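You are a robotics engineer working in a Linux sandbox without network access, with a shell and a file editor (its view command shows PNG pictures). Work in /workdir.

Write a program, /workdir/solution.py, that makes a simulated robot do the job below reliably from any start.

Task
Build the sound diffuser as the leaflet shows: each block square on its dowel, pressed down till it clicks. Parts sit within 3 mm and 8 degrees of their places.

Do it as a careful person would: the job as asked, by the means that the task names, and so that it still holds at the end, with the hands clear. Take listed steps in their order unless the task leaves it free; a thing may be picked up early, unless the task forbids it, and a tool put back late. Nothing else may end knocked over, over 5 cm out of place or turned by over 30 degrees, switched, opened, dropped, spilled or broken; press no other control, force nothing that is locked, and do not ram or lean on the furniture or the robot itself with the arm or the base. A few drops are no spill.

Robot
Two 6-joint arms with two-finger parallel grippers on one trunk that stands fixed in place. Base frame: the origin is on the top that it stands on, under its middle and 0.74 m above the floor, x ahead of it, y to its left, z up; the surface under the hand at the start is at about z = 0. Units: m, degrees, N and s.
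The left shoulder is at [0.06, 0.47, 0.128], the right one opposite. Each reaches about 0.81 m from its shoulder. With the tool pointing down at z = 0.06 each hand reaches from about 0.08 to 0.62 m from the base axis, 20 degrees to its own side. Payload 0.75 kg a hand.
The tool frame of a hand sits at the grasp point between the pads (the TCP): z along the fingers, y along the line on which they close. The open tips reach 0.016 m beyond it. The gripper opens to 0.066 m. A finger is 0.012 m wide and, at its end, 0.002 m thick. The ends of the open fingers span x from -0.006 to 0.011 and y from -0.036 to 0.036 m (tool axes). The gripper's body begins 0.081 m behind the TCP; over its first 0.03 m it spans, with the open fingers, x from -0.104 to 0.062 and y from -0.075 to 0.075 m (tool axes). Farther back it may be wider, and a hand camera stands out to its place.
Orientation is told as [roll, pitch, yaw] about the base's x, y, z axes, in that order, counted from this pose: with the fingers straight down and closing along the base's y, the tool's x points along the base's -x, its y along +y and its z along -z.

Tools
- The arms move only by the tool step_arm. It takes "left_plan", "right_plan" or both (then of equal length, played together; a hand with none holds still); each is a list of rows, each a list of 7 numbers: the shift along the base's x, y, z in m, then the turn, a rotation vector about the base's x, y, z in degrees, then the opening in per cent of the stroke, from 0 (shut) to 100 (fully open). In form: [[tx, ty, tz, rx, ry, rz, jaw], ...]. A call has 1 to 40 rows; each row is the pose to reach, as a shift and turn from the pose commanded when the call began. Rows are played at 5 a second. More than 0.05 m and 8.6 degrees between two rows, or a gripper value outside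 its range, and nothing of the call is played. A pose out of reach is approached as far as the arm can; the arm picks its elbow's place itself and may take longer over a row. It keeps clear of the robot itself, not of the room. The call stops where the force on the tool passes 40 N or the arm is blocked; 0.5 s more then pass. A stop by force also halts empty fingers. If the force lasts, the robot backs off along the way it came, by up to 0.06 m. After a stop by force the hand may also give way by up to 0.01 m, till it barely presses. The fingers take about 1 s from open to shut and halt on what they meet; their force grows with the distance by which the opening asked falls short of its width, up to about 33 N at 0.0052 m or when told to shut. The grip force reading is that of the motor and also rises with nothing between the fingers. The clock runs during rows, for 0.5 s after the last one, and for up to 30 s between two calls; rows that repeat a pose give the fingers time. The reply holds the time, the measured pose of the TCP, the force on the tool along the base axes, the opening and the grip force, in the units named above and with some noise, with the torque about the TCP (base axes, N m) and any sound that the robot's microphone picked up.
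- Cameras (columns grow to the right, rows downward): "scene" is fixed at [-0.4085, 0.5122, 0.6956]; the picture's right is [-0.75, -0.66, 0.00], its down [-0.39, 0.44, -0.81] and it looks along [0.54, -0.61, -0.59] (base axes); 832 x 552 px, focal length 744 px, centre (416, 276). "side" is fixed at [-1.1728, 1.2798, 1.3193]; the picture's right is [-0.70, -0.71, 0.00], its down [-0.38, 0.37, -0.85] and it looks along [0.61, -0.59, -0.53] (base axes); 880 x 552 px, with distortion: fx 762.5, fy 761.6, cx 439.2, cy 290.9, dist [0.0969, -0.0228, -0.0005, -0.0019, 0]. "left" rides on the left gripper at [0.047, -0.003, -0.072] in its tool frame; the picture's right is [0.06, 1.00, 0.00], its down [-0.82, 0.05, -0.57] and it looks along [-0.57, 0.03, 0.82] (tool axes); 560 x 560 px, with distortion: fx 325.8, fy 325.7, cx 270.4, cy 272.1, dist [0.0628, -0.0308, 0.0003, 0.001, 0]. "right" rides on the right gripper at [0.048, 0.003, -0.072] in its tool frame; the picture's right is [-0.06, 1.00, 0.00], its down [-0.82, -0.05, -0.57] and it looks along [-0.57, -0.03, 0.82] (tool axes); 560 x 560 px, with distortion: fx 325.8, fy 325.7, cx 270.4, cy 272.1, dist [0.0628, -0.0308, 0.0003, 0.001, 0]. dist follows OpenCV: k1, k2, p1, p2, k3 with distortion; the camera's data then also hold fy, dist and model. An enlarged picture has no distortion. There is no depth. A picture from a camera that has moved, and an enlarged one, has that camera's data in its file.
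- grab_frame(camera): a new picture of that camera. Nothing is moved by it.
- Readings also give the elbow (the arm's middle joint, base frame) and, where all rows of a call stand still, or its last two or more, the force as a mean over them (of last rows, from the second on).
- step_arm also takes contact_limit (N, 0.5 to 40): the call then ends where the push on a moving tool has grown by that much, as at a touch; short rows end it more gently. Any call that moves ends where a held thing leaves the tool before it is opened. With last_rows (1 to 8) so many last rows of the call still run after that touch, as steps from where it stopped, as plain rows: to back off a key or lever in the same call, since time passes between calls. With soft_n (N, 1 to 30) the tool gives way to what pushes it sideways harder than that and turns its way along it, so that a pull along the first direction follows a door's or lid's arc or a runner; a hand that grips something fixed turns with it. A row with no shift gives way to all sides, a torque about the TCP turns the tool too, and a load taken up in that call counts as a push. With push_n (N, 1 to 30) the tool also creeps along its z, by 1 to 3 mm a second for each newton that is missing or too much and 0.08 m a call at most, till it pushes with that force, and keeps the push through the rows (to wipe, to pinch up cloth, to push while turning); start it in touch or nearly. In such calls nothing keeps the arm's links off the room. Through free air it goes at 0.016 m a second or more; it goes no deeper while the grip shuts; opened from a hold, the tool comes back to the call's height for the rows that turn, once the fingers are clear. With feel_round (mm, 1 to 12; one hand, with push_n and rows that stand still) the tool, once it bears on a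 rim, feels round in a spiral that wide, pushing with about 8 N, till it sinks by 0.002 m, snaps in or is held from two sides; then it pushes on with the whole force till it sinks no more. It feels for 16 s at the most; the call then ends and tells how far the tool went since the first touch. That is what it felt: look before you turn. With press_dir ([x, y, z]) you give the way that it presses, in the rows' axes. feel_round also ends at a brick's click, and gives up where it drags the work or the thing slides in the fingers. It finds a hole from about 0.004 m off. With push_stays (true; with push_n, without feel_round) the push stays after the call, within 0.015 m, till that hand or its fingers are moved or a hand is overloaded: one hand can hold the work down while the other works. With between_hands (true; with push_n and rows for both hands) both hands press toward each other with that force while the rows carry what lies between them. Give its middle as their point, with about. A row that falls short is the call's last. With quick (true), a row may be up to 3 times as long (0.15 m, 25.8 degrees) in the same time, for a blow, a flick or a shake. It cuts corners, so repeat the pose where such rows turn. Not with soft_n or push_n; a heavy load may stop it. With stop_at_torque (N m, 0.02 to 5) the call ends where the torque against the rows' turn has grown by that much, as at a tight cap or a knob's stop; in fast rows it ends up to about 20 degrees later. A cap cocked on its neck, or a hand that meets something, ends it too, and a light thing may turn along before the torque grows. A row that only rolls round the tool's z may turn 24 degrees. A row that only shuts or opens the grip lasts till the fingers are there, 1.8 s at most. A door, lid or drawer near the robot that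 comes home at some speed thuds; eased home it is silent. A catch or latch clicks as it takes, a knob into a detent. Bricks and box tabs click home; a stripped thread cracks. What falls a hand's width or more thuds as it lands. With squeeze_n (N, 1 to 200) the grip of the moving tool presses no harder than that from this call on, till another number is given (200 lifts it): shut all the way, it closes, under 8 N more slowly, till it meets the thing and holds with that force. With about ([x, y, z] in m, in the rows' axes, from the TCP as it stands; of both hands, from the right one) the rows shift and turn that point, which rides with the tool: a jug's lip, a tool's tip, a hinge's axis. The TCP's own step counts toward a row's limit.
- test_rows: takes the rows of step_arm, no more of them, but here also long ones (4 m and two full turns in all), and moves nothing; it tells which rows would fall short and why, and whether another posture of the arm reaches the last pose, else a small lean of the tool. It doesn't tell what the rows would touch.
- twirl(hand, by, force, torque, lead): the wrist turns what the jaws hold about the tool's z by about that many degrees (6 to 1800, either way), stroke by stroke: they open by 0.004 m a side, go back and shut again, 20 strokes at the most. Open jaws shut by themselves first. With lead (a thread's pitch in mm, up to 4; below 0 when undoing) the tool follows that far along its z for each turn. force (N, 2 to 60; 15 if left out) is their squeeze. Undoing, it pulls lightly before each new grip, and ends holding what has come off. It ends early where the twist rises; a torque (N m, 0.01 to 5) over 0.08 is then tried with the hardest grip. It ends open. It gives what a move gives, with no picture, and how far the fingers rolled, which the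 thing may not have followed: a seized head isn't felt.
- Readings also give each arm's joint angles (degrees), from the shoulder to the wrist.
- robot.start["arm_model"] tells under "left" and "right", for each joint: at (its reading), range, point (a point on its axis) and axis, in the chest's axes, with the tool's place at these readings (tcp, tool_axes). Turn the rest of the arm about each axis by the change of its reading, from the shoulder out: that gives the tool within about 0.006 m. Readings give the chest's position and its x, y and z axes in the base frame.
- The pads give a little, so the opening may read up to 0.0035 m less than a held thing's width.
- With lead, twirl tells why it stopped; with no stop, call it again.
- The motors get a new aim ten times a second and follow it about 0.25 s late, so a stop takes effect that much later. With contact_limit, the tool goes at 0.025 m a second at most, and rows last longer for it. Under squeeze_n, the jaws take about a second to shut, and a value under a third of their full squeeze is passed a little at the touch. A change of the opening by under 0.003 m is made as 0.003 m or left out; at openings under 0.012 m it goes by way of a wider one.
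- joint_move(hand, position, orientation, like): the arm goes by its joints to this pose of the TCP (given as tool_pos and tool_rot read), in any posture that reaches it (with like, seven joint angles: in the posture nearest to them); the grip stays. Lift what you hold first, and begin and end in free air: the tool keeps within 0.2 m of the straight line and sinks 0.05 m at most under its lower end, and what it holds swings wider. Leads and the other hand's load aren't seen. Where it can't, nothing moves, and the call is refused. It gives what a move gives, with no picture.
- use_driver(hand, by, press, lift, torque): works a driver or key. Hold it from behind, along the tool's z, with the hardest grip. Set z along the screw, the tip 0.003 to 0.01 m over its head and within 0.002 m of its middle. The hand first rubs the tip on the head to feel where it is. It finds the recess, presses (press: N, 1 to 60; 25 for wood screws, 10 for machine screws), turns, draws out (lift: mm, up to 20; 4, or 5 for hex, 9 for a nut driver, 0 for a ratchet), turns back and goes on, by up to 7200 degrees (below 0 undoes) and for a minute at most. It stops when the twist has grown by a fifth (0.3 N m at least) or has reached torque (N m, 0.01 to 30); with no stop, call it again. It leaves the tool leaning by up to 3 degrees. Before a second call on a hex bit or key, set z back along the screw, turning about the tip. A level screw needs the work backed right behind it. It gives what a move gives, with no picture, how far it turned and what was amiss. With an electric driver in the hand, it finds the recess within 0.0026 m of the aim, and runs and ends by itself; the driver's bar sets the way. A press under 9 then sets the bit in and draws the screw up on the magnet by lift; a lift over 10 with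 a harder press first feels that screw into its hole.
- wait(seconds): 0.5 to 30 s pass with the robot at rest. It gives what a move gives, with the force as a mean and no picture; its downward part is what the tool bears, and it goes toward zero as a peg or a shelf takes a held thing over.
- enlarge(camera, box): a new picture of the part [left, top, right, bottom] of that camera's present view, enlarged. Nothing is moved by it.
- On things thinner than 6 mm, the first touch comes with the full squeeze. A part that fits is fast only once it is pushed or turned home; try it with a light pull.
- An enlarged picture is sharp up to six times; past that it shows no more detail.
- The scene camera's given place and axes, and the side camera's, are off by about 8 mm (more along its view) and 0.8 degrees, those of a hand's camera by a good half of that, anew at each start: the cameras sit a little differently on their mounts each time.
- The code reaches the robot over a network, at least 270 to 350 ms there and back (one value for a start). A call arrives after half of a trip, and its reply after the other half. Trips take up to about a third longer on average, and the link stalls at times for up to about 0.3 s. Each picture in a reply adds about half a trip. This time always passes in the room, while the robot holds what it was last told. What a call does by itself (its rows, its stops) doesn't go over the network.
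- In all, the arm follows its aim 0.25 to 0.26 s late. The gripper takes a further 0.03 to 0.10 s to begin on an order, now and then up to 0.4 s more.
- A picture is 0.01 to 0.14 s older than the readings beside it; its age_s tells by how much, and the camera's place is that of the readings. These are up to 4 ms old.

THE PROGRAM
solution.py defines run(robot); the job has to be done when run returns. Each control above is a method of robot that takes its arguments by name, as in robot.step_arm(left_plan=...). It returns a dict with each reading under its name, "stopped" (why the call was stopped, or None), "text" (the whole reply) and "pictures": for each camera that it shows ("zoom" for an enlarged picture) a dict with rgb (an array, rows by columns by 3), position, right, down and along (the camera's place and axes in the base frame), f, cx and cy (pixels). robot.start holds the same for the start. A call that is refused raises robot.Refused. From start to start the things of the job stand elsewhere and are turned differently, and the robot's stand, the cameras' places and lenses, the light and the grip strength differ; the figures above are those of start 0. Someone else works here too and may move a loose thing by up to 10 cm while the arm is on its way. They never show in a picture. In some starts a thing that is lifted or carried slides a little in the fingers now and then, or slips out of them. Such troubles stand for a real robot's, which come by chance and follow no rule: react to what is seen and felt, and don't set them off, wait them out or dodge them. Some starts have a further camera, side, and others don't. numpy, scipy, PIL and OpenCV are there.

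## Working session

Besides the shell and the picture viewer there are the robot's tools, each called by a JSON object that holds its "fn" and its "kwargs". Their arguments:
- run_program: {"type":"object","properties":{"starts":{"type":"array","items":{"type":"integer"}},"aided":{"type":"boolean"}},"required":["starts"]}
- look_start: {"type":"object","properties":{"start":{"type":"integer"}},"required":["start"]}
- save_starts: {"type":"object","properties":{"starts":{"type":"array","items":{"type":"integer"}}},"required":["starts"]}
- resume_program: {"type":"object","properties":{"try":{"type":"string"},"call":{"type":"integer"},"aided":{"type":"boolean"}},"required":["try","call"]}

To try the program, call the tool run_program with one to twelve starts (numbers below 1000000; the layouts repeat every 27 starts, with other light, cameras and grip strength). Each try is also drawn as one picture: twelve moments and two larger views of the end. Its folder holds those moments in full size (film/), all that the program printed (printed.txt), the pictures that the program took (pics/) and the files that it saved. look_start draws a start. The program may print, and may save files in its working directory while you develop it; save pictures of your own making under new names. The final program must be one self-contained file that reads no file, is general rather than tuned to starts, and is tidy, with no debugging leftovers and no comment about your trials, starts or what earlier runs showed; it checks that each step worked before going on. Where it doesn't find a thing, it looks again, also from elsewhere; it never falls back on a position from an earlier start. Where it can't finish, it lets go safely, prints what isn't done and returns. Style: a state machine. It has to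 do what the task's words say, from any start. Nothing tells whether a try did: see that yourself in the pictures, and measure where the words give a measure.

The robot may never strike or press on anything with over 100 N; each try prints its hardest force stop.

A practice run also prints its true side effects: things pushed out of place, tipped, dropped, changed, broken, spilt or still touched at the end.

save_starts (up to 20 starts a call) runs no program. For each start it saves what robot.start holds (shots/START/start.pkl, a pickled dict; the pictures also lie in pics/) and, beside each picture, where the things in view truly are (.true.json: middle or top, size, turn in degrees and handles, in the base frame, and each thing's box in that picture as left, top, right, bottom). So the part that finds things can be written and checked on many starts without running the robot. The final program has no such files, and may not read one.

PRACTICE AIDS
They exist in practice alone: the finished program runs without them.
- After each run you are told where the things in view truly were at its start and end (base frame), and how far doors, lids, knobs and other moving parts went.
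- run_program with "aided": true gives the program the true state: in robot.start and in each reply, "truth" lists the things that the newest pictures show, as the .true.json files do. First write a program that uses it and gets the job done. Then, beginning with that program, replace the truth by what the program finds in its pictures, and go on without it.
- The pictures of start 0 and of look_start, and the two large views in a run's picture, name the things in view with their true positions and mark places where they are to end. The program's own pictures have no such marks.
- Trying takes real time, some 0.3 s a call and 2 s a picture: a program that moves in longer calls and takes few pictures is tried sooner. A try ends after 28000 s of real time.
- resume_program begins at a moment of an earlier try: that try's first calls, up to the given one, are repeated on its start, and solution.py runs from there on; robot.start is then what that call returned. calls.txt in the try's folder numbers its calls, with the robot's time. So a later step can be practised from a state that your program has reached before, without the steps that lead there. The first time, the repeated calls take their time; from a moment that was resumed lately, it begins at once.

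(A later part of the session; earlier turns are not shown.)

```bash
cd /workdir/dev; cat src/a_base.py src/b_vision.py
```

```text
"""Builds the sound diffuser: twenty blocks, each pressed on to its dowel in the leaflet's order.

Each arm first calibrates its joints and its camera on the board, then the table is surveyed. A block
that lies on its side is stood up on a free spot, hole down, taken again from above, lined up with its
dowel by eye and pressed till it clicks. Lengths are in metres, angles in radians, poses are 4 x 4.
"""
import functools
import itertools
from collections import namedtuple

import cv2
import numpy as np
from scipy.optimize import least_squares
from scipy.spatial.transform import Rotation

# ---------------------------------------------------------------------------------------- the kit

DEG = np.pi / 180
WIDTH = 0.038
HOLE = 0.009
LENGTH = {"cream": 0.03, "yellow": 0.05, "red": 0.07, "teal": 0.09, "brown": 0.11}  # in the order of the steps
LEAFLET = (("red", "cream", "teal", "yellow", "brown"),  # "from above", with the hangers at the top
           ("teal", "brown", "red", "cream", "yellow"),
           ("cream", "yellow", "teal", "brown", "red"),
           ("brown", "red", "cream", "yellow", "teal"))
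SLOTS = list(itertools.product(range(4), range(5)))
PITCH = 0.04
FIRST_ROW = 0.052                           # the board's frame: middle of its face, y toward the hangers
SLAB = np.array([0.11, 0.098, 0.011])       # half sizes
FACE_Z = 0.027
DOWEL_HEIGHT = 0.013
DOWEL_RADIUS, DOWEL_TIP = 0.004, 0.00275    # of the shank and of the chamfered tip
HANGER = np.array([0.009, 0.021, 0.001])    # half sizes
HANGER_AT = (0.07, 0.099)

# --------------------------------------------------------------------------------------- geometry

X, Y, Z = np.eye(3)
CORNERS = np.array(list(itertools.product((-1, 1), repeat=3)), float)
LATTICE = np.array([point for point in itertools.product(np.linspace(-1, 1, 5), repeat=3) if max(map(abs, point)) == 1])


def rx(a):
    c, s = np.cos(a), np.sin(a)
    return np.array([[1, 0, 0], [0, c, -s], [0, s, c]])


def ry(a):
    c, s = np.cos(a), np.sin(a)
    return np.array([[c, 0, s], [0, 1, 0], [-s, 0, c]])


def rz(a):
    c, s = np.cos(a), np.sin(a)
    return np.array([[c, -s, 0], [s, c, 0], [0, 0, 1]])


def frame(rotation=np.eye(3), place=(0, 0, 0)):
    pose = np.eye(4)
    pose[:3, :3] = rotation
    pose[:3, 3] = place
    return pose


def shift(x=0.0, y=0.0, z=0.0):
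    return frame(place=(x, y, z))


def inverse(pose):
    return frame(pose[:3, :3].T, -pose[:3, :3].T @ pose[:3, 3])


def apply(pose, points):
    return np.asarray(points) @ pose[:3, :3].T + pose[:3, 3]


def difference(pose, origin):
    """The turn and the shift, in base axes, that lead from origin to pose."""
    turn = cv2.Rodrigues(pose[:3, :3] @ origin[:3, :3].T)[0].ravel()
    return np.concatenate([turn, pose[:3, 3] - origin[:3, 3]])


def displaced(pose, step):
    """The pose after a turn about its own origin and a shift; undoes difference()."""
    step = np.asarray(step, float)
    return frame(cv2.Rodrigues(step[:3])[0] @ pose[:3, :3], pose[:3, 3] + step[3:])


def distance(a, b):
    return float(np.linalg.norm(a[:3, 3] - b[:3, 3]))


def angle(a, b):
    return float(np.linalg.norm(difference(a, b)[:3]))


def heading(vector):
    return float(np.arctan2(vector[1], vector[0]))


def slot_pose(slot):
    """The foot of a dowel in the board's frame."""
    return shift(PITCH * (slot[1] - 2), FIRST_ROW - PITCH * slot[0])


# ------------------------------------------------------------------------------------- kinematics

SHOULDER = {"left": np.array([0.06, 0.47, 0.128]), "right": np.array([0.06, -0.47, 0.128])}
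MIRROR = {"left": np.array([-1, 1, 1, -1, 1, -1]), "right": np.ones(6)}
UPPER_ARM, ELBOW_BEND, FOREARM, HAND = 0.30585, 11.227 * DEG, 0.3, 0.1997
DOWN = np.diag([-1.0, 1.0, -1.0])
WRIST_TO_TOOL = np.array([[0.0, 0, 1], [0, 1, 0], [-1, 0, 0]])
JOINT_LOW = np.array([-170, -98, 22, -168, 18, -168]) * DEG     # clear of the stops and the singular postures
JOINT_HIGH = np.array([170, 64, 165, 168, 120, 168]) * DEG
STROKE = 0.066
TIP = 0.016                                                     # of the fingers, beyond the tool's origin


def tool_axes(yaw, lean=0.0, roll=0.0):
    """Fingers down, leaning toward the heading yaw, with the camera on the side that they lean away from."""
    return rz(yaw) @ ry(-lean) @ rx(roll) @ DOWN


def linkage(side, q):
    """The elbow, the wrist and the tool's pose at these joint angles."""
    base = rz(q[0])
    elbow = SHOULDER[side] + base @ ry(q[1] + ELBOW_BEND)[:, 2] * UPPER_ARM
    forearm = base @ ry(q[1] + q[2] - np.pi / 2)
    wrist = elbow + forearm[:, 0] * FOREARM
    hand = forearm @ rx(q[3]) @ ry(q[4]) @ rx(q[5])
    return elbow, wrist, frame(hand @ WRIST_TO_TOOL, wrist + hand[:, 0] * HAND)


def forward(side, q):
    return linkage(side, q)[2]


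def solve(side, pose):
    """Joint angles for a tool pose, elbow up; a wrist out of reach gives the stretched arm."""
    hand = pose[:3, :3] @ WRIST_TO_TOOL.T
    wrist = pose[:3, 3] - hand[:, 0] * HAND - SHOULDER[side]
    span = min(max(float(wrist @ wrist), 0.01) ** 0.5, UPPER_ARM + FOREARM - 1e-6)
    at_shoulder = np.arccos((UPPER_ARM ** 2 + span ** 2 - FOREARM ** 2) / (2 * UPPER_ARM * span))
    at_elbow = np.arccos((UPPER_ARM ** 2 + FOREARM ** 2 - span ** 2) / (2 * UPPER_ARM * FOREARM))
    q0 = heading(wrist)
    q1 = np.arctan2(np.hypot(wrist[0], wrist[1]), wrist[2]) - at_shoulder - ELBOW_BEND
    q2 = ELBOW_BEND + np.pi - at_elbow
    rest = (rz(q0) @ ry(q1 + q2 - np.pi / 2)).T @ hand
    return np.array([q0, q1, q2, np.arctan2(rest[1, 0], -rest[2, 0]), np.arccos(min(max(rest[0, 0], -1), 1)),
                     np.arctan2(rest[0, 1], rest[0, 2])])


def reach(side, pose, margin=0.0):
    """Joint angles for a pose that the arm takes with ease, or None."""
    q = solve(side, pose)
    return q if (q > JOINT_LOW + margin).all() and (q < JOINT_HIGH - margin).all() else None


def jacobian(side, q, point=(0, 0, 0)):
    """Turn and shift of a point of the tool for each joint."""
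    at = shift(*point)
    pose = forward(side, q) @ at
    return np.array([difference(forward(side, q + 1e-4 * e) @ at, pose) for e in np.eye(6)]).T / 1e-4


def weight_torque(q):
    """What the arm's own weight asks of each joint, in N m."""
    forearm = ry(q[1] + q[2] - np.pi / 2)
    pitch = forearm @ rx(q[3]) @ ry(q[4])
    hand = pitch @ rx(q[5]) @ [0.09, 0, 0.015]
    wrist = 8.83 * np.array([-hand[1], hand[0], 0])
    elbow = wrist[1] + 4.15 * forearm[0, 0]
    shoulder = elbow + 22.4 * UPPER_ARM * np.sin(q[1] + ELBOW_BEND)
    return np.array([0, shoulder, elbow, wrist @ forearm[:, 0], wrist @ pitch[:, 1], wrist @ pitch[:, 0]])


# ----------------------------------------------------------------------------------------- vision

FINGER = np.array([(x, y, z) for z, xs, ys in ((0.016, (-0.006, 0.011), (0, 0.003)),     # on +y, from its pad outward
                                               (-0.01, (-0.014, 0.018), (0.001, 0.012)),
                                               (-0.045, (-0.026, 0.032), (0.003, 0.025)),
                                               (-0.06, (-0.027, 0.032), (0.004, 0.025))) for x in xs for y in ys])


class Box:
    """A rigid box: the pose of its middle, its half sizes and the name of its colour."""

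    def __init__(self, colour, pose, half):
        self.colour, self.pose, self.half = colour, pose, np.asarray(half, float)

    def corners(self):
        return apply(self.pose, CORNERS * self.half)

    def moved(self, motion):
        return Box(self.colour, motion @ self.pose, self.half)


class Block(Box):
    """A block; its z runs along its length, and hole is the evidence that the hole is in the -z end."""

    def __init__(self, colour, pose):
        super().__init__(colour, pose, (WIDTH / 2, WIDTH / 2, LENGTH[colour] / 2))
        self.hole = 0.0
        self.failures = 0

    def add_evidence(self, hole):
        """Turns the frame over where the hole turns out to be in the other end."""
        self.hole += hole
        if self.hole < 0:
            self.pose, self.hole = self.pose @ frame(rx(np.pi)), -self.hole


def colour_classes(rgb, table):
    """Masks by colour. table is the table's (log red / green, log blue / green, green) in the same light."""
    log = np.log(rgb + 4)
    a = log[..., 0] - log[..., 1] - table[0]
    b = log[..., 2] - log[..., 1] - table[1]
    bright = rgb[..., 1] / table[2]
    warm = (a > 0.13) & (a < 0.68)
    reddish = b > 0.31 - 1.12 * a
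    glaring = rgb[..., 0] > 235
    wood = (warm & ~reddish | glaring & (a < 0.3)) & (b > -0.6) & (bright > 0.3)
    return {"table": (abs(a) < 0.11) & (b > -0.3) & (b < 0.1) & (bright < 1.9) & ~glaring,
            "teal": a < -0.2,
            "red": a > 0.68,
            "yellow": warm & (b < -0.5),
            "brown": warm & (a > 0.25) & (b > -0.5) & (reddish | (bright < 0.5)),
            "cream": wood,
            "wood": wood}


class View:
    """One picture of a hand's camera, with what the arm read when it was taken."""

    def __init__(self, picture, side, reading, gap, table):
        self.rgb = picture["rgb"].astype(np.float32)
        self.focal = np.array([picture["f"], picture.get("fy", picture["f"])])
        self.centre = np.array([picture["cx"], picture["cy"]]) - 0.5
        self.dist = np.array(picture.get("dist", np.zeros(5)), float)
        self.size = np.array(self.rgb.shape[1::-1])
        self.side, self.reading, self.gap = side, reading, gap
        self.pose = self.tool = self.fingers = self.levels = None
        smooth = cv2.GaussianBlur(self.rgb, (0, 0), 0.9)
        log = np.log(smooth[::3, ::3] + 4).reshape(-1, 3)
        tone = np.column_stack([log[:, 0] - log[:, 1], log[:, 2] - log[:, 1], smooth[::3, ::3, 1].ravel()])
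        green = (abs(tone[:, 0] - table[0]) < 0.1) & (abs(tone[:, 1] - table[1]) < 0.15) & (tone[:, 2] > 40)
        self.table = np.median(tone[green], axis=0) if green.sum() > 600 else table
        self.masks = colour_classes(smooth, self.table)

    def place(self, tool, mount):
        """Sets where the camera was, and masks the fingers."""
        self.tool, self.pose, self.levels = tool, tool @ mount, None
        mask = np.zeros(self.rgb.shape[:2], np.uint8)
        for sign in (-1, 1):
            outline = self.project(apply(tool, (FINGER + Y * self.gap / 2) * [1, sign, 1]))
            cv2.fillConvexPoly(mask, cv2.convexHull(outline.clip(-5000, 5000).astype(np.int32)), 1)
        self.fingers = cv2.dilate(mask, np.ones((13, 13), np.uint8)) > 0

    def project(self, points):
        local = (points - self.pose[:3, 3]) @ self.pose[:3, :3]
        depth = np.maximum(local[..., 2], 1e-4)
        x, y = local[..., 0] / depth, local[..., 1] / depth
        r = np.minimum(x * x + y * y, 2.5)
        k1, k2, p1, p2 = self.dist[:4]
        radial = 1 + r * (k1 + k2 * r)
        xy = np.clip(x * y, -2, 2)
        return np.stack([x * radial + 2 * p1 * xy + p2 * (r + 2 * np.minimum(x * x, 2.5)),
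                         y * radial + 2 * p2 * xy + p1 * (r + 2 * np.minimum(y * y, 2.5))], -1) * self.focal + self.centre

    def pixels(self, points, behind_fingers=False):
        """Rows and columns of these points, and which of them the picture shows."""
        uv = self.project(points)
        shown = ((uv > 4) & (uv < self.size - 5)).all(-1)
        index = np.where(shown[..., None], uv + 0.5, 0).astype(int)
        index = index[..., 1], index[..., 0]
        return index, shown if behind_fingers else shown & ~self.fingers[index]

    def cells(self):
        """pixels() for each of the LEVELS above the grid."""
        if self.levels is None:
            self.levels = [(tuple(np.int16(part) for part in index), shown)
                           for index, shown in (self.pixels(GRID.points(z)) for z in LEVELS)]
        return self.levels

    def sample(self, uv):
        return cv2.remap(self.rgb, uv.astype(np.float32), None, cv2.INTER_LINEAR, borderMode=cv2.BORDER_REPLICATE)

    def covered(self, boxes, margin):
        """The pixels of these boxes, grown by a margin."""
        mask = np.zeros(self.rgb.shape[:2], np.uint8)
        for box in boxes:
            points = apply(box.pose, LATTICE * (box.half + margin))
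            local = apply(inverse(self.pose), points)
            points = points[np.hypot(local[:, 0], local[:, 1]) < 3 * local[:, 2]]
            if len(points):
                cv2.fillConvexPoly(mask, cv2.convexHull(self.project(points).astype(np.int32)), 1)
        return mask > 0

    def hidden(self, points, boxes):
        """Which points have one of these boxes between them and the camera."""
        hidden = np.zeros(len(points), bool)
        rays = points - self.pose[:3, 3]
        short = 1 - 0.003 / np.linalg.norm(rays, axis=1)
        for box in boxes:
            eye = (self.pose[:3, 3] - box.pose[:3, 3]) @ box.pose[:3, :3]
            local = rays @ box.pose[:3, :3] + 1e-12
            half = box.half + 0.0006
            low, high = (-half - eye) / local, (half - eye) / local
            enter, leave = np.minimum(low, high).max(1), np.maximum(low, high).min(1)
            hidden |= (enter < leave) & (enter < short) & (leave > 0)
        return hidden


def box_edges(view, box):
    """Samples on the edges that face the camera: rows of point, direction, inner point, is it the outline."""
    eye = apply(inverse(box.pose), view.pose[:3, 3])
    rows = [np.zeros((0, 10))]
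    for k, si, sj in itertools.product(range(3), (-1, 1), (-1, 1)):
        i, j = (k + 1) % 3, (k + 2) % 3
        faces = int(si * eye[i] > box.half[i]) + int(sj * eye[j] > box.half[j])
        if faces:
            ends = np.zeros((2, 3))
            ends[:, i], ends[:, j], ends[:, k] = si * box.half[i], sj * box.half[j], (-box.half[k], box.half[k])
            span = np.linalg.norm(np.diff(view.project(apply(box.pose, ends)), axis=0))
            count = int(np.clip(span / 10, 1, 40))
            points = ends[0] + (np.arange(count)[:, None] + 0.75) / (count + 0.5) * (ends[1] - ends[0])
            rows.append(np.column_stack([apply(box.pose, points), np.tile(box.pose[:3, k], (count, 1)),
                                         apply(box.pose, points * 0.99), np.full(count, faces == 1)]))
    return np.vstack(rows)


def dowel_edges(view, tips):
    """The same rows for dowels: round their flat tips, and along their outlines."""
    ahead = (tips - view.pose[:3, 3]) * [1, 1, 0]
    ahead /= np.linalg.norm(ahead, axis=1, keepdims=True)
    chamfer = DOWEL_RADIUS - DOWEL_TIP

    def rows(turn, radius, depth, upright=False):
        out, middle = ahead @ rz(turn * DEG).T, tips - Z * depth
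        return np.column_stack([middle + out * radius, np.cross(Z, out) * (not upright) + Z * upright, middle, np.ones(len(tips))])

    tip = [rows(turn, DOWEL_TIP, 0) for turn in range(0, 360, 45)]
    outline = ([rows(turn, DOWEL_RADIUS, depth, True) for turn in (-92, 92) for depth in (0.004, 0.009)]
               + [rows(turn, DOWEL_RADIUS, DOWEL_HEIGHT) for turn in (135, 180, 225)]
               + [rows(turn, DOWEL_RADIUS, chamfer) for turn in (-55, 55)])
    return [("tip", np.vstack(tip), None), ("dowel", np.vstack(outline), None)]


def find_edges(view, rows, colour, radius):
    """Searches across each sample for steps in colour: the normals, up to three places on each, their weights."""
    uv = view.project(rows[:, :3])
    along = view.project(rows[:, :3] + 1e-3 * rows[:, 3:6]) - uv
    along /= np.linalg.norm(along, axis=1, keepdims=True) + 1e-12
    normal = along[:, ::-1] * [-1, 1]
    normal *= np.sign(((uv - view.project(rows[:, 6:9])) * normal).sum(1, keepdims=True))
    across = np.arange(-radius - 2.5, radius + 2.6, 0.5)
    strip = np.arange(-3, 4) if colour in view.masks else np.arange(-1, 2)
    grid = uv[:, None, None] + across[:, None, None] * normal[:, None, None] + strip[:, None] * along[:, None, None]
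    profile = view.sample(grid.reshape(len(uv), -1, 2)).reshape(len(uv), len(across), len(strip), 3).mean(2)
    step = profile[:, 7:-3] - profile[:, 3:-7]
    strength = np.linalg.norm(step, axis=2)
    inside, outside = colour_classes(profile[:, :-10], view.table), colour_classes(profile[:, 10:], view.table)
    contrast = strength / (profile[:, 5:-5].mean(2) + 25)
    if colour in view.masks:
        own = inside[colour] | (profile[:, :-10].max(2) < 32) & ~inside["table"]
        alike = outside[colour] | (profile[:, 10:].max(2) < 32) & ~outside["table"]
        weight = np.clip((contrast - 0.05) / 0.2, 0, 1) * own * np.where(rows[:, 9:] > 0, np.where(outside[colour], 0.35, 1), alike)
    else:
        wood = inside["wood"] | inside["brown"]
        weight = np.clip((contrast - 0.04) / 0.15, 0, 1) * wood * np.where(step.sum(2) < 0, *((1, 0) if colour == "tip" else (0.5, 0.8)))
    before, peak, after = strength[:, :-2], strength[:, 1:-1], strength[:, 2:]
    weight = weight[:, 1:-1] * ((peak >= before) & (peak > after))
    offset = across[6:-6] + np.clip(0.25 * (before - after) / np.minimum(before - 2 * peak + after, -1e-6), -0.5, 0.5)
    best = np.argsort(-weight, axis=1)[:, :3]
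    places = np.take_along_axis(offset, best, 1) + (uv * normal).sum(1, keepdims=True)
    return normal, places, np.take_along_axis(weight, best, 1)


class Fit:
    """A rigid thing's pose, fitted to the edges in one view.

    parts are its boxes and dowels the tips of its bare dowels, both in its own frame; spread is how far
    (turn, shift) the guess may be off, along the tool's axes if the thing is held; radii are the search
    widths in pixels, and others may hide it.
    support is the share of the expected edges that were found, count their number.
    """

    def __init__(self, view, guess, parts, spread, radii, others=(), dowels=(), held=False):
        self.pose, self.support, self.count = guess, 0.0, 0.0
        axes = np.kron(np.eye(2), view.tool[:3, :3] if held else np.eye(3))
        prior = axes @ np.diag(spread ** -2) @ axes.T
        for radius in radii:
            boxes = [part.moved(self.pose) for part in parts]
            groups = [(box.colour, box_edges(view, box), box) for box in boxes if box.colour != "brass"]
            groups += dowel_edges(view, apply(self.pose, dowels)) if len(dowels) else []
            found = []
            for colour, rows, owner in groups:
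                rows = rows[view.pixels(rows[:, :3], held)[1]]
                if owner is None:
                    size = DOWEL_RADIUS * view.focal[0] / np.linalg.norm(rows[:, :3] - view.pose[:3, 3], axis=1)
                    rows = rows[size > (radius if colour == "tip" else max(radius, 6))]
                rows = rows[~view.hidden(rows[:, :3], [box for box in [*boxes, *others] if box is not owner])]
                if len(rows):
                    found.append((apply(inverse(self.pose), rows[:, :3]), *find_edges(view, rows, colour, radius)))
            if not found:
                return
            local, normal, places, weights = map(np.concatenate, zip(*found))
            for sigma in np.geomspace(radius / 1.5, max(0.7, radius / 6), 6):
                points = apply(self.pose, local)
                seen = (view.project(points + 1e-5 * np.eye(4, 3, -1)[:, None]) * normal).sum(2)
                slope = (seen[1:] - seen[0]).T / 1e-5
                errors = places - seen[0][:, None]
                share = weights * np.exp(-0.5 * (errors / sigma) ** 2)
                total = share.sum(1)
                error = (share * errors).sum(1) / (total + 1e-12)
                trust = total / (total + 0.15) * weights.max(1) / sigma ** 2
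                design = np.hstack([np.cross(points - self.pose[:3, 3], slope), slope])
                pull = design.T @ (trust * error) - prior @ difference(self.pose, guess)
                self.pose = displaced(self.pose, np.linalg.solve(design.T @ (design * trust[:, None]) + prior, pull))
            hit = ((abs(errors) < 1.0) & (weights > 0.1)).any(1)
            self.support, self.count = float(hit.mean()), int(hit.sum())


def fit_block(view, block, spread, radii, others=(), held=False):
    return Fit(view, block.pose, [Box(block.colour, np.eye(4), block.half)], spread, radii, others, held=held)


def spread(tilt, yaw, level, height):
    """Six standard deviations from degrees and millimetres."""
    return np.array([tilt * DEG, tilt * DEG, yaw * DEG, level / 1000, level / 1000, height / 1000])


class Board:
    """The dowel board and the blocks that are on it, by slot and in its own frame."""

    def __init__(self, pose):
        self.pose = pose
        self.seated = {}

    def parts(self):
        hangers = [Box("brass", shift(sign * HANGER_AT[0], HANGER_AT[1], HANGER[2]), HANGER) for sign in (-1, 1)]
        return [Box("wood", shift(z=-SLAB[2]), SLAB), *hangers, *self.seated.values()]

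    def boxes(self):
        return [part.moved(self.pose) for part in self.parts()]

    def open_slots(self, colour):
        return [slot for slot in SLOTS if LEAFLET[slot[0]][slot[1]] == colour and slot not in self.seated]

    def dowels(self):
        return np.array([slot_pose(slot)[:3, 3] + Z * DOWEL_HEIGHT for slot in SLOTS if slot not in self.seated])

    def fit(self, view, doubt, radii, others=(), guess=None):
        return Fit(view, self.pose if guess is None else guess, self.parts(), doubt, radii, others, self.dowels())

    def refit(self, view, others):
        """The best fit within a few millimetres of the board's last pose."""
        level = frame(rz(heading(self.pose[:3, 0])), (*self.pose[:2, 3], FACE_Z))
        steps = [0 * X] + [rz(turn * DEG) @ X * 0.003 for turn in range(0, 360, 60)]
        fits = [self.fit(view, spread(0.3, 0.5, 2, 1), (8, 4, 2), others, shift(*step) @ level) for step in steps]
        if max(fit.support for fit in fits) < 0.55:
            fits.append(self.fit(view, spread(0.3, 3, 8, 1), (24, 12, 8, 4, 2), others, level))
        return max(fits, key=lambda fit: fit.count)

    def search(self, view, near=None):
        """Finds the board anywhere in a view, or within 0.06 m and 12 degrees of near; returns the best fit."""
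        index, shown = view.pixels(GRID.points(FACE_Z))
        wood, table = (view.masks[name][index] & shown for name in ("wood", "table"))
        yaws = np.arange(0, 180, 4) * DEG if near is None else heading(near[:3, 0]) + np.arange(-12, 13, 3) * DEG
        allowed = True if near is None else np.linalg.norm(GRID.points(FACE_Z) - near[:3, 3], axis=2) < 0.06
        _, place, yaw = GRID.rectangles(wood - 2.0 * table, 1.0 * table - wood, SLAB[:2], yaws, 0.016, allowed)[0]
        guesses = [frame(rz(yaw + k * np.pi / 2), (*place, FACE_Z)) for k in range(4 if near is None else 1)]
        fits = [self.fit(view, spread(4, 5, 15, 15), (24, 12, 6, 3, 3), guess=guess) for guess in guesses]
        return max(fits, key=lambda fit: fit.count)


class Grid:
    """Square cells over the table; rows run along x, columns along y."""

    def __init__(self, cell, low=(-0.12, -0.76), high=(0.8, 0.8)):
        self.cell, self.low = cell, np.array(low)
        self.shape = tuple(int(n) for n in np.ceil((np.array(high) - low) / cell))

    def points(self, z=0.0):
        x, y = np.indices(self.shape) * self.cell + self.low[:, None, None]
        return np.stack([x, y, np.full(self.shape, z)], -1)

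    def index(self, points):
        index = np.clip((points[..., :2] - self.low) / self.cell + 0.5, 0, np.array(self.shape) - 1).astype(int)
        return index[..., 0], index[..., 1]

    def fill(self, image, points, value):
        """Paints the convex hull of these points."""
        cells = (points[:, 1::-1] - self.low[::-1]) / self.cell
        cv2.fillConvexPoly(image, cv2.convexHull((cells * 16).astype(np.int32)), value, shift=4)

    def rectangles(self, inner, outer, half, yaws, rim, allowed=True, count=1):
        """The best (score, place, yaw) of rectangles with inner inside and outer on a rim round them."""
        radius = int((np.hypot(*half) + rim) / self.cell) + 1
        cells = (np.indices((2 * radius + 1,) * 2).transpose(1, 2, 0) - radius) * self.cell
        scores = np.zeros((len(yaws), *self.shape), np.float32)
        for score, yaw in zip(scores, yaws):
            beyond = (abs(cells @ rz(yaw)[:2, :2]) - half).max(2)
            for image, kernel, share in ((inner, beyond < 0, 1.0), (outer, (beyond > 0) & (beyond < rim), 0.5)):
                score += cv2.filter2D(np.float32(image), -1, np.float32(kernel * share / kernel.sum()),
                                      borderType=cv2.BORDER_CONSTANT)
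        best, results = np.float32(np.where(allowed, scores.max(0), -9)), []
        for _ in range(count):
            row, column = np.unravel_index(np.argmax(best), self.shape)
            results.append((float(best[row, column]), self.low + np.array([row, column]) * self.cell,
                            yaws[np.argmax(scores[:, row, column])]))
            cv2.circle(best, (int(column), int(row)), int(0.028 / self.cell), -9, -1)
        return results

    def widened(self, image, radius):
        size = 2 * int(round(radius / self.cell)) + 1
        return cv2.dilate(np.float32(image), cv2.getStructuringElement(cv2.MORPH_ELLIPSE, (size, size)))


GRID = Grid(0.004)
LEVELS = (0.004, 0.014, 0.026, 0.034, 0.046, 0.066, 0.086, 0.106)
```

```bash
cd /workdir/dev; cat src/c_arm.py src/d_world.py
```

```text
# ---------------------------------------------------------------------------------------- the arms

SOFTNESS = np.array([0.29, 0.29, 0.25, 0.9, 0.9, 0.9]) * DEG            # a joint's give for each N m
SAG = SOFTNESS / 2                                                      # the same under the arm's own weight
FRICTION = np.array([0.33, 0.2, 0.42, 0.16, 0.16, 0.3]) * DEG           # how far a joint trails its aim
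SHOULDER_FRICTION = 0.066 * DEG                                         # more for each N m
ROW_SHIFT, ROW_TURN = 0.04, 7 * DEG
OPEN, SHUT = 100, 0


class Trouble(Exception):
    """A step did not work; the job looks again and goes on from what it sees."""


class NoWay(Trouble):
    """An arm can't get somewhere; it hasn't moved."""


def camera_pose(picture):
    axes = np.array([picture["right"], picture["down"], picture["along"]]).T
    return frame(Rotation.from_matrix(axes).as_matrix(), picture["position"])


def straight(side, start, end, step=ROW_SHIFT):
    """Joint angles along the straight line between two poses, a row apart."""
    change = difference(end, start)
    count = int(np.ceil(max(angle(end, start) / ROW_TURN, distance(end, start) / step, 1)))
    return [solve(side, displaced(start, change * (k + 1) / count)) for k in range(count)]


def swing(side, start, end):
    """Joint angles along the straight line between two postures, a row apart."""
    poses = [forward(side, start + (end - start) * share) for share in np.linspace(0, 1, 9)]
    rows = max(max(angle(a, b) / ROW_TURN, distance(a, b) / ROW_SHIFT) for a, b in zip(poses, poses[1:]))
    count = int(np.ceil(max(8 * rows, 1)))
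    return [start + (end - start) * (k + 1) / count for k in range(count)]


class Arm:
    """One arm. Its poses are true ones: the calibration, the sag and the joints' friction are allowed for here."""

    def __init__(self, robot, side):
        self.robot, self.side = robot, side
        self.offsets = np.zeros(6)
        self.jaw = OPEN
        self.command = None
        self.take(robot.start)
        self.given_mount = self.mount = inverse(self.pose) @ camera_pose(robot.start["pictures"][side])

    @property
    def q(self):
        return self.reading + self.offsets

    @property
    def pose(self):
        return forward(self.side, self.q)

    def take(self, reply):
        axes = Rotation.from_euler("xyz", reply[f"{self.side}_tool_rot"], degrees=True).as_matrix() @ DOWN
        self.reading = solve(self.side, frame(axes, reply[f"{self.side}_tool_pos"]))
        self.gap = reply[f"{self.side}_finger_gap"]
        self.grip_force = reply[f"{self.side}_grasp_force"]
        self.reply = reply

    def aim(self, q):
        """The pose to command so that the arm hangs at these joint angles."""
        return forward(self.side, q - self.offsets - SAG * weight_torque(q))

    def jump(self, q):
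        """Goes by the robot's own joint move, which also makes the commanded pose known again."""
        aim = self.aim(q)
        like = solve(self.side, aim) * MIRROR[self.side] / DEG
        orientation = Rotation.from_matrix(aim[:3, :3] @ DOWN).as_euler("xyz", degrees=True)
        self.take(self.robot.joint_move(hand=self.side, position=aim[:3, 3].tolist(), orientation=orientation.tolist(),
                                        like=np.insert(like, 2, 0).tolist()))
        self.command = aim
        if self.reply["stopped"]:
            self.command = self.aim(self.q)
            raise Trouble(self.reply["stopped"])

    def play(self, postures, **options):
        """Plays joint angles as rows; tells whether they ran to their end."""
        aims, last = [], self.command
        for q in postures:
            aim = self.aim(q)
            count = int(max(angle(aim, last) / (8.4 * DEG), distance(aim, last) / 0.049)) + 1
            aims += [displaced(last, difference(aim, last) * (k + 1) / count) for k in range(count)]
            last = aim
        while aims:
            steps = [difference(aim, self.command) for aim in aims[:40]]
            steps = list(itertools.takewhile(lambda step: np.linalg.norm(step[:3]) < 160 * DEG, steps))
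            aims = aims[len(steps):]
            rows = [[*step[3:].tolist(), *(step[:3] / DEG).tolist(), self.jaw] for step in steps]
            self.take(self.robot.step_arm(**{f"{self.side}_plan": rows}, **options))
            self.command = displaced(self.command, steps[-1])
            if self.reply["stopped"]:
                self.command = self.aim(self.q)
                return False
        return True

    def leads(self, path):
        """The path, with each joint aimed ahead by its friction."""
        last, sense, ahead = self.q, np.zeros(6), []
        for q in path:
            moves = abs(q - last) > 0.04 * DEG
            sense, last = np.where(moves, np.sign(q - last), sense), np.where(moves, q, last)
            ahead.append(q + sense * (FRICTION + np.eye(6)[1] * SHOULDER_FRICTION * abs(weight_torque(q)[1])))
        return ahead

    def follow(self, path, trim=0.0):
        ahead = self.leads(path)
        if not self.play([*ahead[:-1], ahead[-1] + trim, ahead[-1] + trim, path[-1]]):
            raise Trouble(self.reply["stopped"])

    def line(self, pose, step=0.02):
        self.follow(straight(self.side, self.pose, pose, step))

    def settle(self, pose, tolerance, point=np.eye(4), tries=6):
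        """Corrects till a point that rides with the tool is within the tolerance; returns what is left."""
        goal, trim = solve(self.side, pose), np.zeros(6)
        for attempt in range(tries + 1):
            miss = difference(self.pose @ point, pose @ point)
            error = float(np.linalg.norm(miss * [0.04, 0.04, 0.03, 1, 1, 0.4]))
            if error < tolerance or attempt == tries:
                return error
            self.follow([goal], trim)
            trim = np.clip(trim + 0.5 * (goal - self.q), -0.5 * DEG, 0.5 * DEG)

    def push(self, pose, point, force, first=0.0):
        """Presses a point that rides with the tool straight down at this pose, from a first force up to this one."""
        goal = solve(self.side, pose)
        give = SOFTNESS * (jacobian(self.side, goal, point[:3, 3])[3:].T @ -Z)
        self.play([goal + give * load for load in (*np.arange(first + 2, force, 2), force, force)])

    def clicked(self):
        return any(sound in line for line in self.reply["text"].splitlines() if line.startswith("heard")
                   for sound in ("snap", "click"))

    def rise(self, height):
        """Goes straight up, as far as the arm reaches, and makes the commanded pose known again."""
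        path = straight(self.side, self.pose, shift(z=height) @ self.pose, 0.012)
        path = list(itertools.takewhile(lambda q: q[2] > JOINT_LOW[2] - 6 * DEG and q[4] > 4 * DEG, path))
        if path:
            self.follow(path)
        self.jump(self.q)

    def grip(self, jaw):
        self.jaw = jaw
        self.take(self.robot.step_arm(**{f"{self.side}_plan": [[0, 0, 0, 0, 0, 0, jaw]] * 2}))

    def holds(self):
        return abs(self.gap - WIDTH) < 0.006 and self.grip_force > 5

    def view(self, table):
        picture = self.robot.grab_frame(camera=self.side)["pictures"][self.side]
        reading = solve(self.side, camera_pose(picture) @ inverse(self.given_mount))
        view = View(picture, self.side, reading, self.gap, table)
        self.locate(view)
        return view

    def locate(self, view):
        view.place(forward(self.side, view.reading + self.offsets), self.mount)

    def looking(self, target, reach_of_eye, axes):
        """The tool pose with these axes that has the target this far from the camera and clear of the fingers."""
        return frame(axes, target - axes @ (self.mount[:3, 3] + ry(-22 * DEG)[:, 2] * reach_of_eye))


def calibrate(arms, board, sightings):
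    """Fits the joints' offsets, the cameras' mounts and the board's place to (view, the board's pose in it) pairs."""
    sides = sorted({view.side for view, _ in sightings})
    doubt = np.concatenate([[1, 1, 1], *[[*np.full(6, 2 * DEG), *spread(0.5, 0.5, 4, 4)] for _ in sides]])

    def unpack(x):
        x = x * doubt
        settings = {side: (own[:6], displaced(arms[side].given_mount, own[6:]))
                    for side, own in zip(sides, x[3:].reshape(-1, 12))}
        return frame(rz(heading(board.pose[:3, 0]) + x[2]), (*(board.pose[:2, 3] + x[:2]), FACE_Z)), settings

    def residuals(x):
        pose, settings = unpack(x)
        errors = [difference(forward(view.side, view.reading + settings[view.side][0]) @ settings[view.side][1] @ seen, pose)
                  for view, seen in sightings]
        return np.concatenate([(errors / spread(0.15, 0.1, 0.4, 0.5)).ravel(), x])

    result = least_squares(residuals, np.zeros(len(doubt)), loss="soft_l1", f_scale=2.0)
    board.pose, settings = unpack(result.x)
    for side in sides:
        arms[side].offsets, arms[side].mount = settings[side]
    for view, _ in sightings:
        arms[view.side].locate(view)
    return np.linalg.norm(result.fun[:6 * len(sightings)].reshape(-1, 6), axis=1)


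# --------------------------------------------------------------------------------------- the table

TABLE_TONE = np.array([-0.09, -0.30, 85.0])     # a first guess; each picture refines it
LEAFLET_SLOPE = np.tan(60 * DEG)                # the leaflets face the robot and lean back
LINK_RADIUS = 0.045
UNSEEN, FREE, OTHER = 0, 1, 2
LABELS = {colour: 3 + k for k, colour in enumerate(LENGTH)}


def body_points(xs, ys, zs, margin, spacing=0.02):
    """Rows of point and margin on the surface of a box in the tool's frame."""
    axes = [np.linspace(low, high, int(np.ceil((high - low) / spacing)) + 1) for low, high in (xs, ys, zs)]
    return [(*point, margin) for point in itertools.product(*axes)
            if any(value in (axis[0], axis[-1]) for value, axis in zip(point, axes))]


BODY = np.array(body_points((-0.031, 0.031), (-0.076, 0.076), (-0.107, -0.079), 0.005, 0.03)     # rail
                + body_points((0.043, 0.065), (-0.01, 0.01), (-0.096, -0.075), 0.005, 0.025)     # camera
                + body_points((-0.108, -0.055), (-0.026, 0.026), (-0.15, -0.105), 0.005, 0.03)   # housing opposite
                + body_points((-0.035, 0.035), (-0.035, 0.035), (-0.17, -0.12), 0.008, 0.05))    # motor
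FINGER_POINTS = np.vstack([np.linspace(a, b, count, endpoint=False).reshape(-1, 3) for a, b, count in
                           zip(FINGER.reshape(-1, 4, 3), FINGER.reshape(-1, 4, 3)[1:], (4, 4, 2))])


@functools.lru_cache(maxsize=64)
def hand_points(gap):
    """The gripper as rows of point and margin."""
    fingers = np.vstack([(FINGER_POINTS + Y * gap / 2) * [1, sign, 1] for sign in (-1, 1)])
    return np.vstack([np.column_stack([fingers, np.full(len(fingers), 0.001)]), BODY])


def box_distances(points, boxes):
    """For each point the distance to the nearest box, below zero inside."""
    poses, halves = np.array([box.pose for box in boxes]), np.array([box.half for box in boxes])
    beyond = abs((points - poses[:, None, :3, 3]) @ poses[:, :3, :3]) - halves[:, None]
    return (np.sqrt((np.maximum(beyond, 0) ** 2).sum(2)) + np.minimum(beyond.max(2), 0)).min(0)


def resting(colour, place, yaw, lying):
    """A block on the table: upright, or on its side with its z toward the heading yaw."""
    axes = rz(yaw) @ (ry(np.pi / 2) if lying else np.eye(3))
    return Block(colour, frame(axes, (*place[:2], (WIDTH if lying else LENGTH[colour]) / 2)))


def showing(view, block, others):
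    """How many of a block's surface samples the view should show, and the shares in its colour and the table's."""
    points = apply(block.pose, LATTICE[(abs(LATTICE) == 1).sum(1) == 1] * block.half)
    index, shown = view.pixels(points)
    shown &= ~view.hidden(points, [block, *others])
    count = max(int(shown.sum()), 1)
    return count, view.masks[block.colour][index][shown].sum() / count, view.masks["table"][index][shown].sum() / count


def nearer_end(camera, block):
    """Which end of a block faces a camera, and the angle that a hole there would take up, the narrow way."""
    eye = apply(inverse(block.pose), camera[:3, 3])
    end = np.sign(eye[2])
    ray = eye - Z * end * block.half[2]
    return end, HOLE * end * ray[2] / (ray @ ray)


def hole_evidence(view, block, others):
    """Above zero where the view speaks for the hole being in the -z end, below zero for the +z end."""
    end, size = nearer_end(view.pose, block)
    size *= view.focal[0]
    turn = np.arange(12) * np.pi / 6
    ring = np.column_stack([np.cos(turn), np.sin(turn), 0 * turn])
    points = apply(block.pose, np.vstack([ring * 0.001, ring * 0.0025, ring * 0.01]) + Z * end * block.half[2])
    if size < 4 or not view.pixels(points)[1].all() or view.hidden(points, others).any():
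        return 0.0
    light = view.sample(view.project(points)[None]).sum(2)[0] + 6
    ratio = np.percentile(light[:24], 35) / np.median(light[24:])
    return float(-end * np.clip((0.8 - ratio) / 0.15, -1, 1) * min(size / 10, 3))


class World:
    """What is known of the table: the board, the loose blocks, and the heights of everything else."""

    def __init__(self):
        self.board = None
        self.blocks = []
        self.tone = TABLE_TONE
        self.mishaps = {side: [] for side in SHOULDER}      # tool poses at which something went wrong
        x, y, _ = np.moveaxis(GRID.points(), -1, 0)
        self.chart(np.where((y < -0.555) | (x > 0.68), 1.0, np.clip((x - 0.46) * LEAFLET_SLOPE, 0.11, 0.3)))

    def chart(self, heights):
        """Takes a new map of heights, and puts the robot's own post and bases into it."""
        x, y, _ = np.moveaxis(GRID.points(), -1, 0)
        radius = np.hypot(np.maximum(x, 0), y)
        heights = np.where(radius < 0.06, (radius < 0.052) * (0.11 + 4 * np.clip(0.028 - x, 0, 1)), heights)
        radius = np.hypot(np.maximum(x - SHOULDER["left"][0], 0), abs(y) - SHOULDER["left"][1])
        heights = np.where((radius < 0.135) & (heights < 1), 0, heights)
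        self.link_heights = GRID.widened(heights, LINK_RADIUS)
        self.heights = np.maximum(heights, np.select([radius < 0.055, radius < 0.088, radius < 0.113], [0.3, 0.185, 0.15]))
        self.hand_heights = [GRID.widened(self.heights, radius) for radius in (0.004, 0.016)]

    def boxes(self, without=None):
        fixed = self.board.boxes() if self.board else []
        return fixed + [block for block in self.blocks if block is not without]

    def obstacles(self, without=None):
        if self.board is None:
            return []
        dowels = [Box("wood", self.board.pose @ slot_pose(slot), (HOLE / 2, HOLE / 2, DOWEL_HEIGHT))
                  for slot in SLOTS if slot not in self.board.seated]
        return dowels + self.boxes(without)

    def clearance(self, side, q, points, boxes):
        """How far the arm in this posture, with these (point, margin) rows on its tool, stays from everything."""
        elbow, wrist, tool = linkage(side, q)
        crook = SHOULDER[side] + rz(q[0]) @ ry(q[1])[:, 2] * 0.3
        links = np.array([crook, elbow, (elbow + wrist) / 2, wrist])
        clear = (links[:, 2] - LINK_RADIUS + 0.01 - self.link_heights[GRID.index(links)]).min()
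        at, margin = apply(tool, points[:, :3]), points[:, 3]
        index = GRID.index(at)
        near, far = (at[:, 2] - margin - heights[index] for heights in self.hand_heights)
        clear = min(clear, near.min(), max(far.min(), 0.004))
        boxes = [box for box in boxes if distance(box.pose, tool) < 0.3]
        if boxes and clear > 0:
            low = np.vstack([at, wrist]), np.append(margin, LINK_RADIUS - 0.01)
            clear = min(clear, (box_distances(low[0], boxes) - low[1]).min())
        return float(clear)

    def labels(self, view, boxes):
        """What the view shows at each level above each cell; the given boxes count as OTHER."""
        image = np.full(view.rgb.shape[:2], OTHER, np.uint8)
        for colour, label in LABELS.items():
            image[view.masks[colour]] = label
        image[view.covered(boxes, 0.002)] = OTHER
        image[view.masks["table"]] = FREE
        return np.array([image[index] * shown for index, shown in view.cells()])

    def find_blocks(self, views, colours=tuple(LENGTH)):
        """Adds the blocks that these views show resting on the table and that aren't known yet."""
        labels = np.array([self.labels(view, self.boxes()) for view in views])
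        guesses = []
        for colour, lying in itertools.product(colours, (True, False)):
            height = WIDTH if lying else LENGTH[colour]
            foot, top = labels[:, 0], labels[:, np.argmin(abs(np.array(LEVELS) - height + 0.004))]
            seen = ((foot != UNSEEN) & (top != UNSEEN) & ((foot != OTHER) | (top != OTHER))).sum(0) + 0.5
            own = ((foot == LABELS[colour]) & (top == LABELS[colour])).sum(0) / seen
            free = ((foot == FREE) | (top == FREE)).sum(0) / seen
            half = np.array([LENGTH[colour] if lying else WIDTH, WIDTH]) / 2
            yaws = np.arange(0, 180 if lying else 90, 10) * DEG
            guesses += [(score, resting(colour, place, yaw, lying))
                        for score, place, yaw in GRID.rectangles(own - free, free - own, half, yaws, 0.012, count=10)
                        if score > 0.45]
        found = []
        for score, block in guesses:
            merit = self.confirm(block, views)
            if merit > 0.5:
                found.append((merit + score, block))
        for _, block in sorted(found, key=lambda pair: -pair[0]):
            core = apply(block.pose, LATTICE * (block.half - 0.007))
            if self.missing(block.colour) > 0 and box_distances(core, self.boxes()).min() > 0:
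                self.blocks.append(block)
                GRID.fill(self.heights, apply(block.pose, CORNERS * (block.half + 0.012)), 0)
        self.chart(self.heights)
        for block in self.blocks:
            block.add_evidence(sum(hole_evidence(view, block, self.boxes(block)) for view in views))

    def confirm(self, block, views):
        """Fits a guess to the views that show it best; returns how well it agrees with them."""
        others = self.boxes()
        ranked = []
        for view in views:
            count, own, _ = showing(view, block, others)
            if count >= 9:
                ranked.append((count * own / distance(view.pose, block.pose), view))
        merits = []
        for _, view in sorted(ranked, key=lambda pair: -pair[0])[:3][::-1]:
            fit = fit_block(view, block, spread(0.3, 8, 5, 1.5), (8, 4, 2), others)
            merits.append(fit.support * min(fit.count / 12, 1))
            if merits[-1] > 0.5:
                block.pose = fit.pose
        return float(np.mean(sorted(merits)[-2:])) if merits else 0.0

    def forget(self, views):
        """Drops the loose blocks that these views show to be gone; returns them."""
        gone = []
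        for block in self.blocks:
            shares = [showing(view, block, self.boxes(block)) for view in views if distance(view.pose, block.pose) < 0.45]
            tables = [table for count, _, table in shares if count >= 9]
            if tables and np.median(tables) > 0.4:
                gone.append(block)
        self.blocks = [block for block in self.blocks if block not in gone]
        return gone

    def missing(self, colour):
        known = [*self.blocks, *self.board.seated.values()]
        return sum(row.count(colour) for row in LEAFLET) - sum(block.colour == colour for block in known)

    def carve(self, views):
        """Maps everything but the board and the blocks: a column ends where the table is seen through it."""
        free, seen = np.zeros((2, len(LEVELS), *GRID.shape))
        for view in views:
            telling = view.masks["table"] | ~view.covered(self.boxes(), 0.004)
            for level, (index, shown) in enumerate(view.cells()):
                free[level] += view.masks["table"][index] & shown
                seen[level] += telling[index] & shown
        empty = free > np.minimum(0.4 * seen, 2 + 0.1 * seen)
        lowest = empty.argmax(0)
        heights = np.float32(np.where(empty.any(0), np.array(LEVELS)[lowest], np.where(seen[0] > 0, 0.3, 0.11)))
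        heights[empty.any(0) & (np.take_along_axis(seen.cumsum(0) - seen, lowest[None], 0)[0] == 0)] = 0
        for box in self.boxes():
            GRID.fill(heights, apply(box.pose, CORNERS * (box.half + 0.008)), 0)
        heights = cv2.morphologyEx(cv2.medianBlur(heights, 3), cv2.MORPH_CLOSE, np.ones((5, 5)))
        x, y, _ = np.moveaxis(GRID.points(), -1, 0)
        table = heights == 0
        screened = cv2.morphologyEx(np.uint8(~table & (x > 0.44) & (x < 0.66) & (y > -0.5)), cv2.MORPH_OPEN, np.ones((19, 61)))
        if screened.any():
            foot = screened.any(1).argmax()
            heights[foot:] = np.minimum((x[foot:] - x[foot - 1]) * LEAFLET_SLOPE, 0.28) * screened[foot + 4]
        heights[x < 0] = 0
        walls = (y < y[0, table.sum(0) > 15].min()) | (x > x[table.sum(1) > 15, 0].max())
        self.chart(np.where(walls, 1.0, heights))
```

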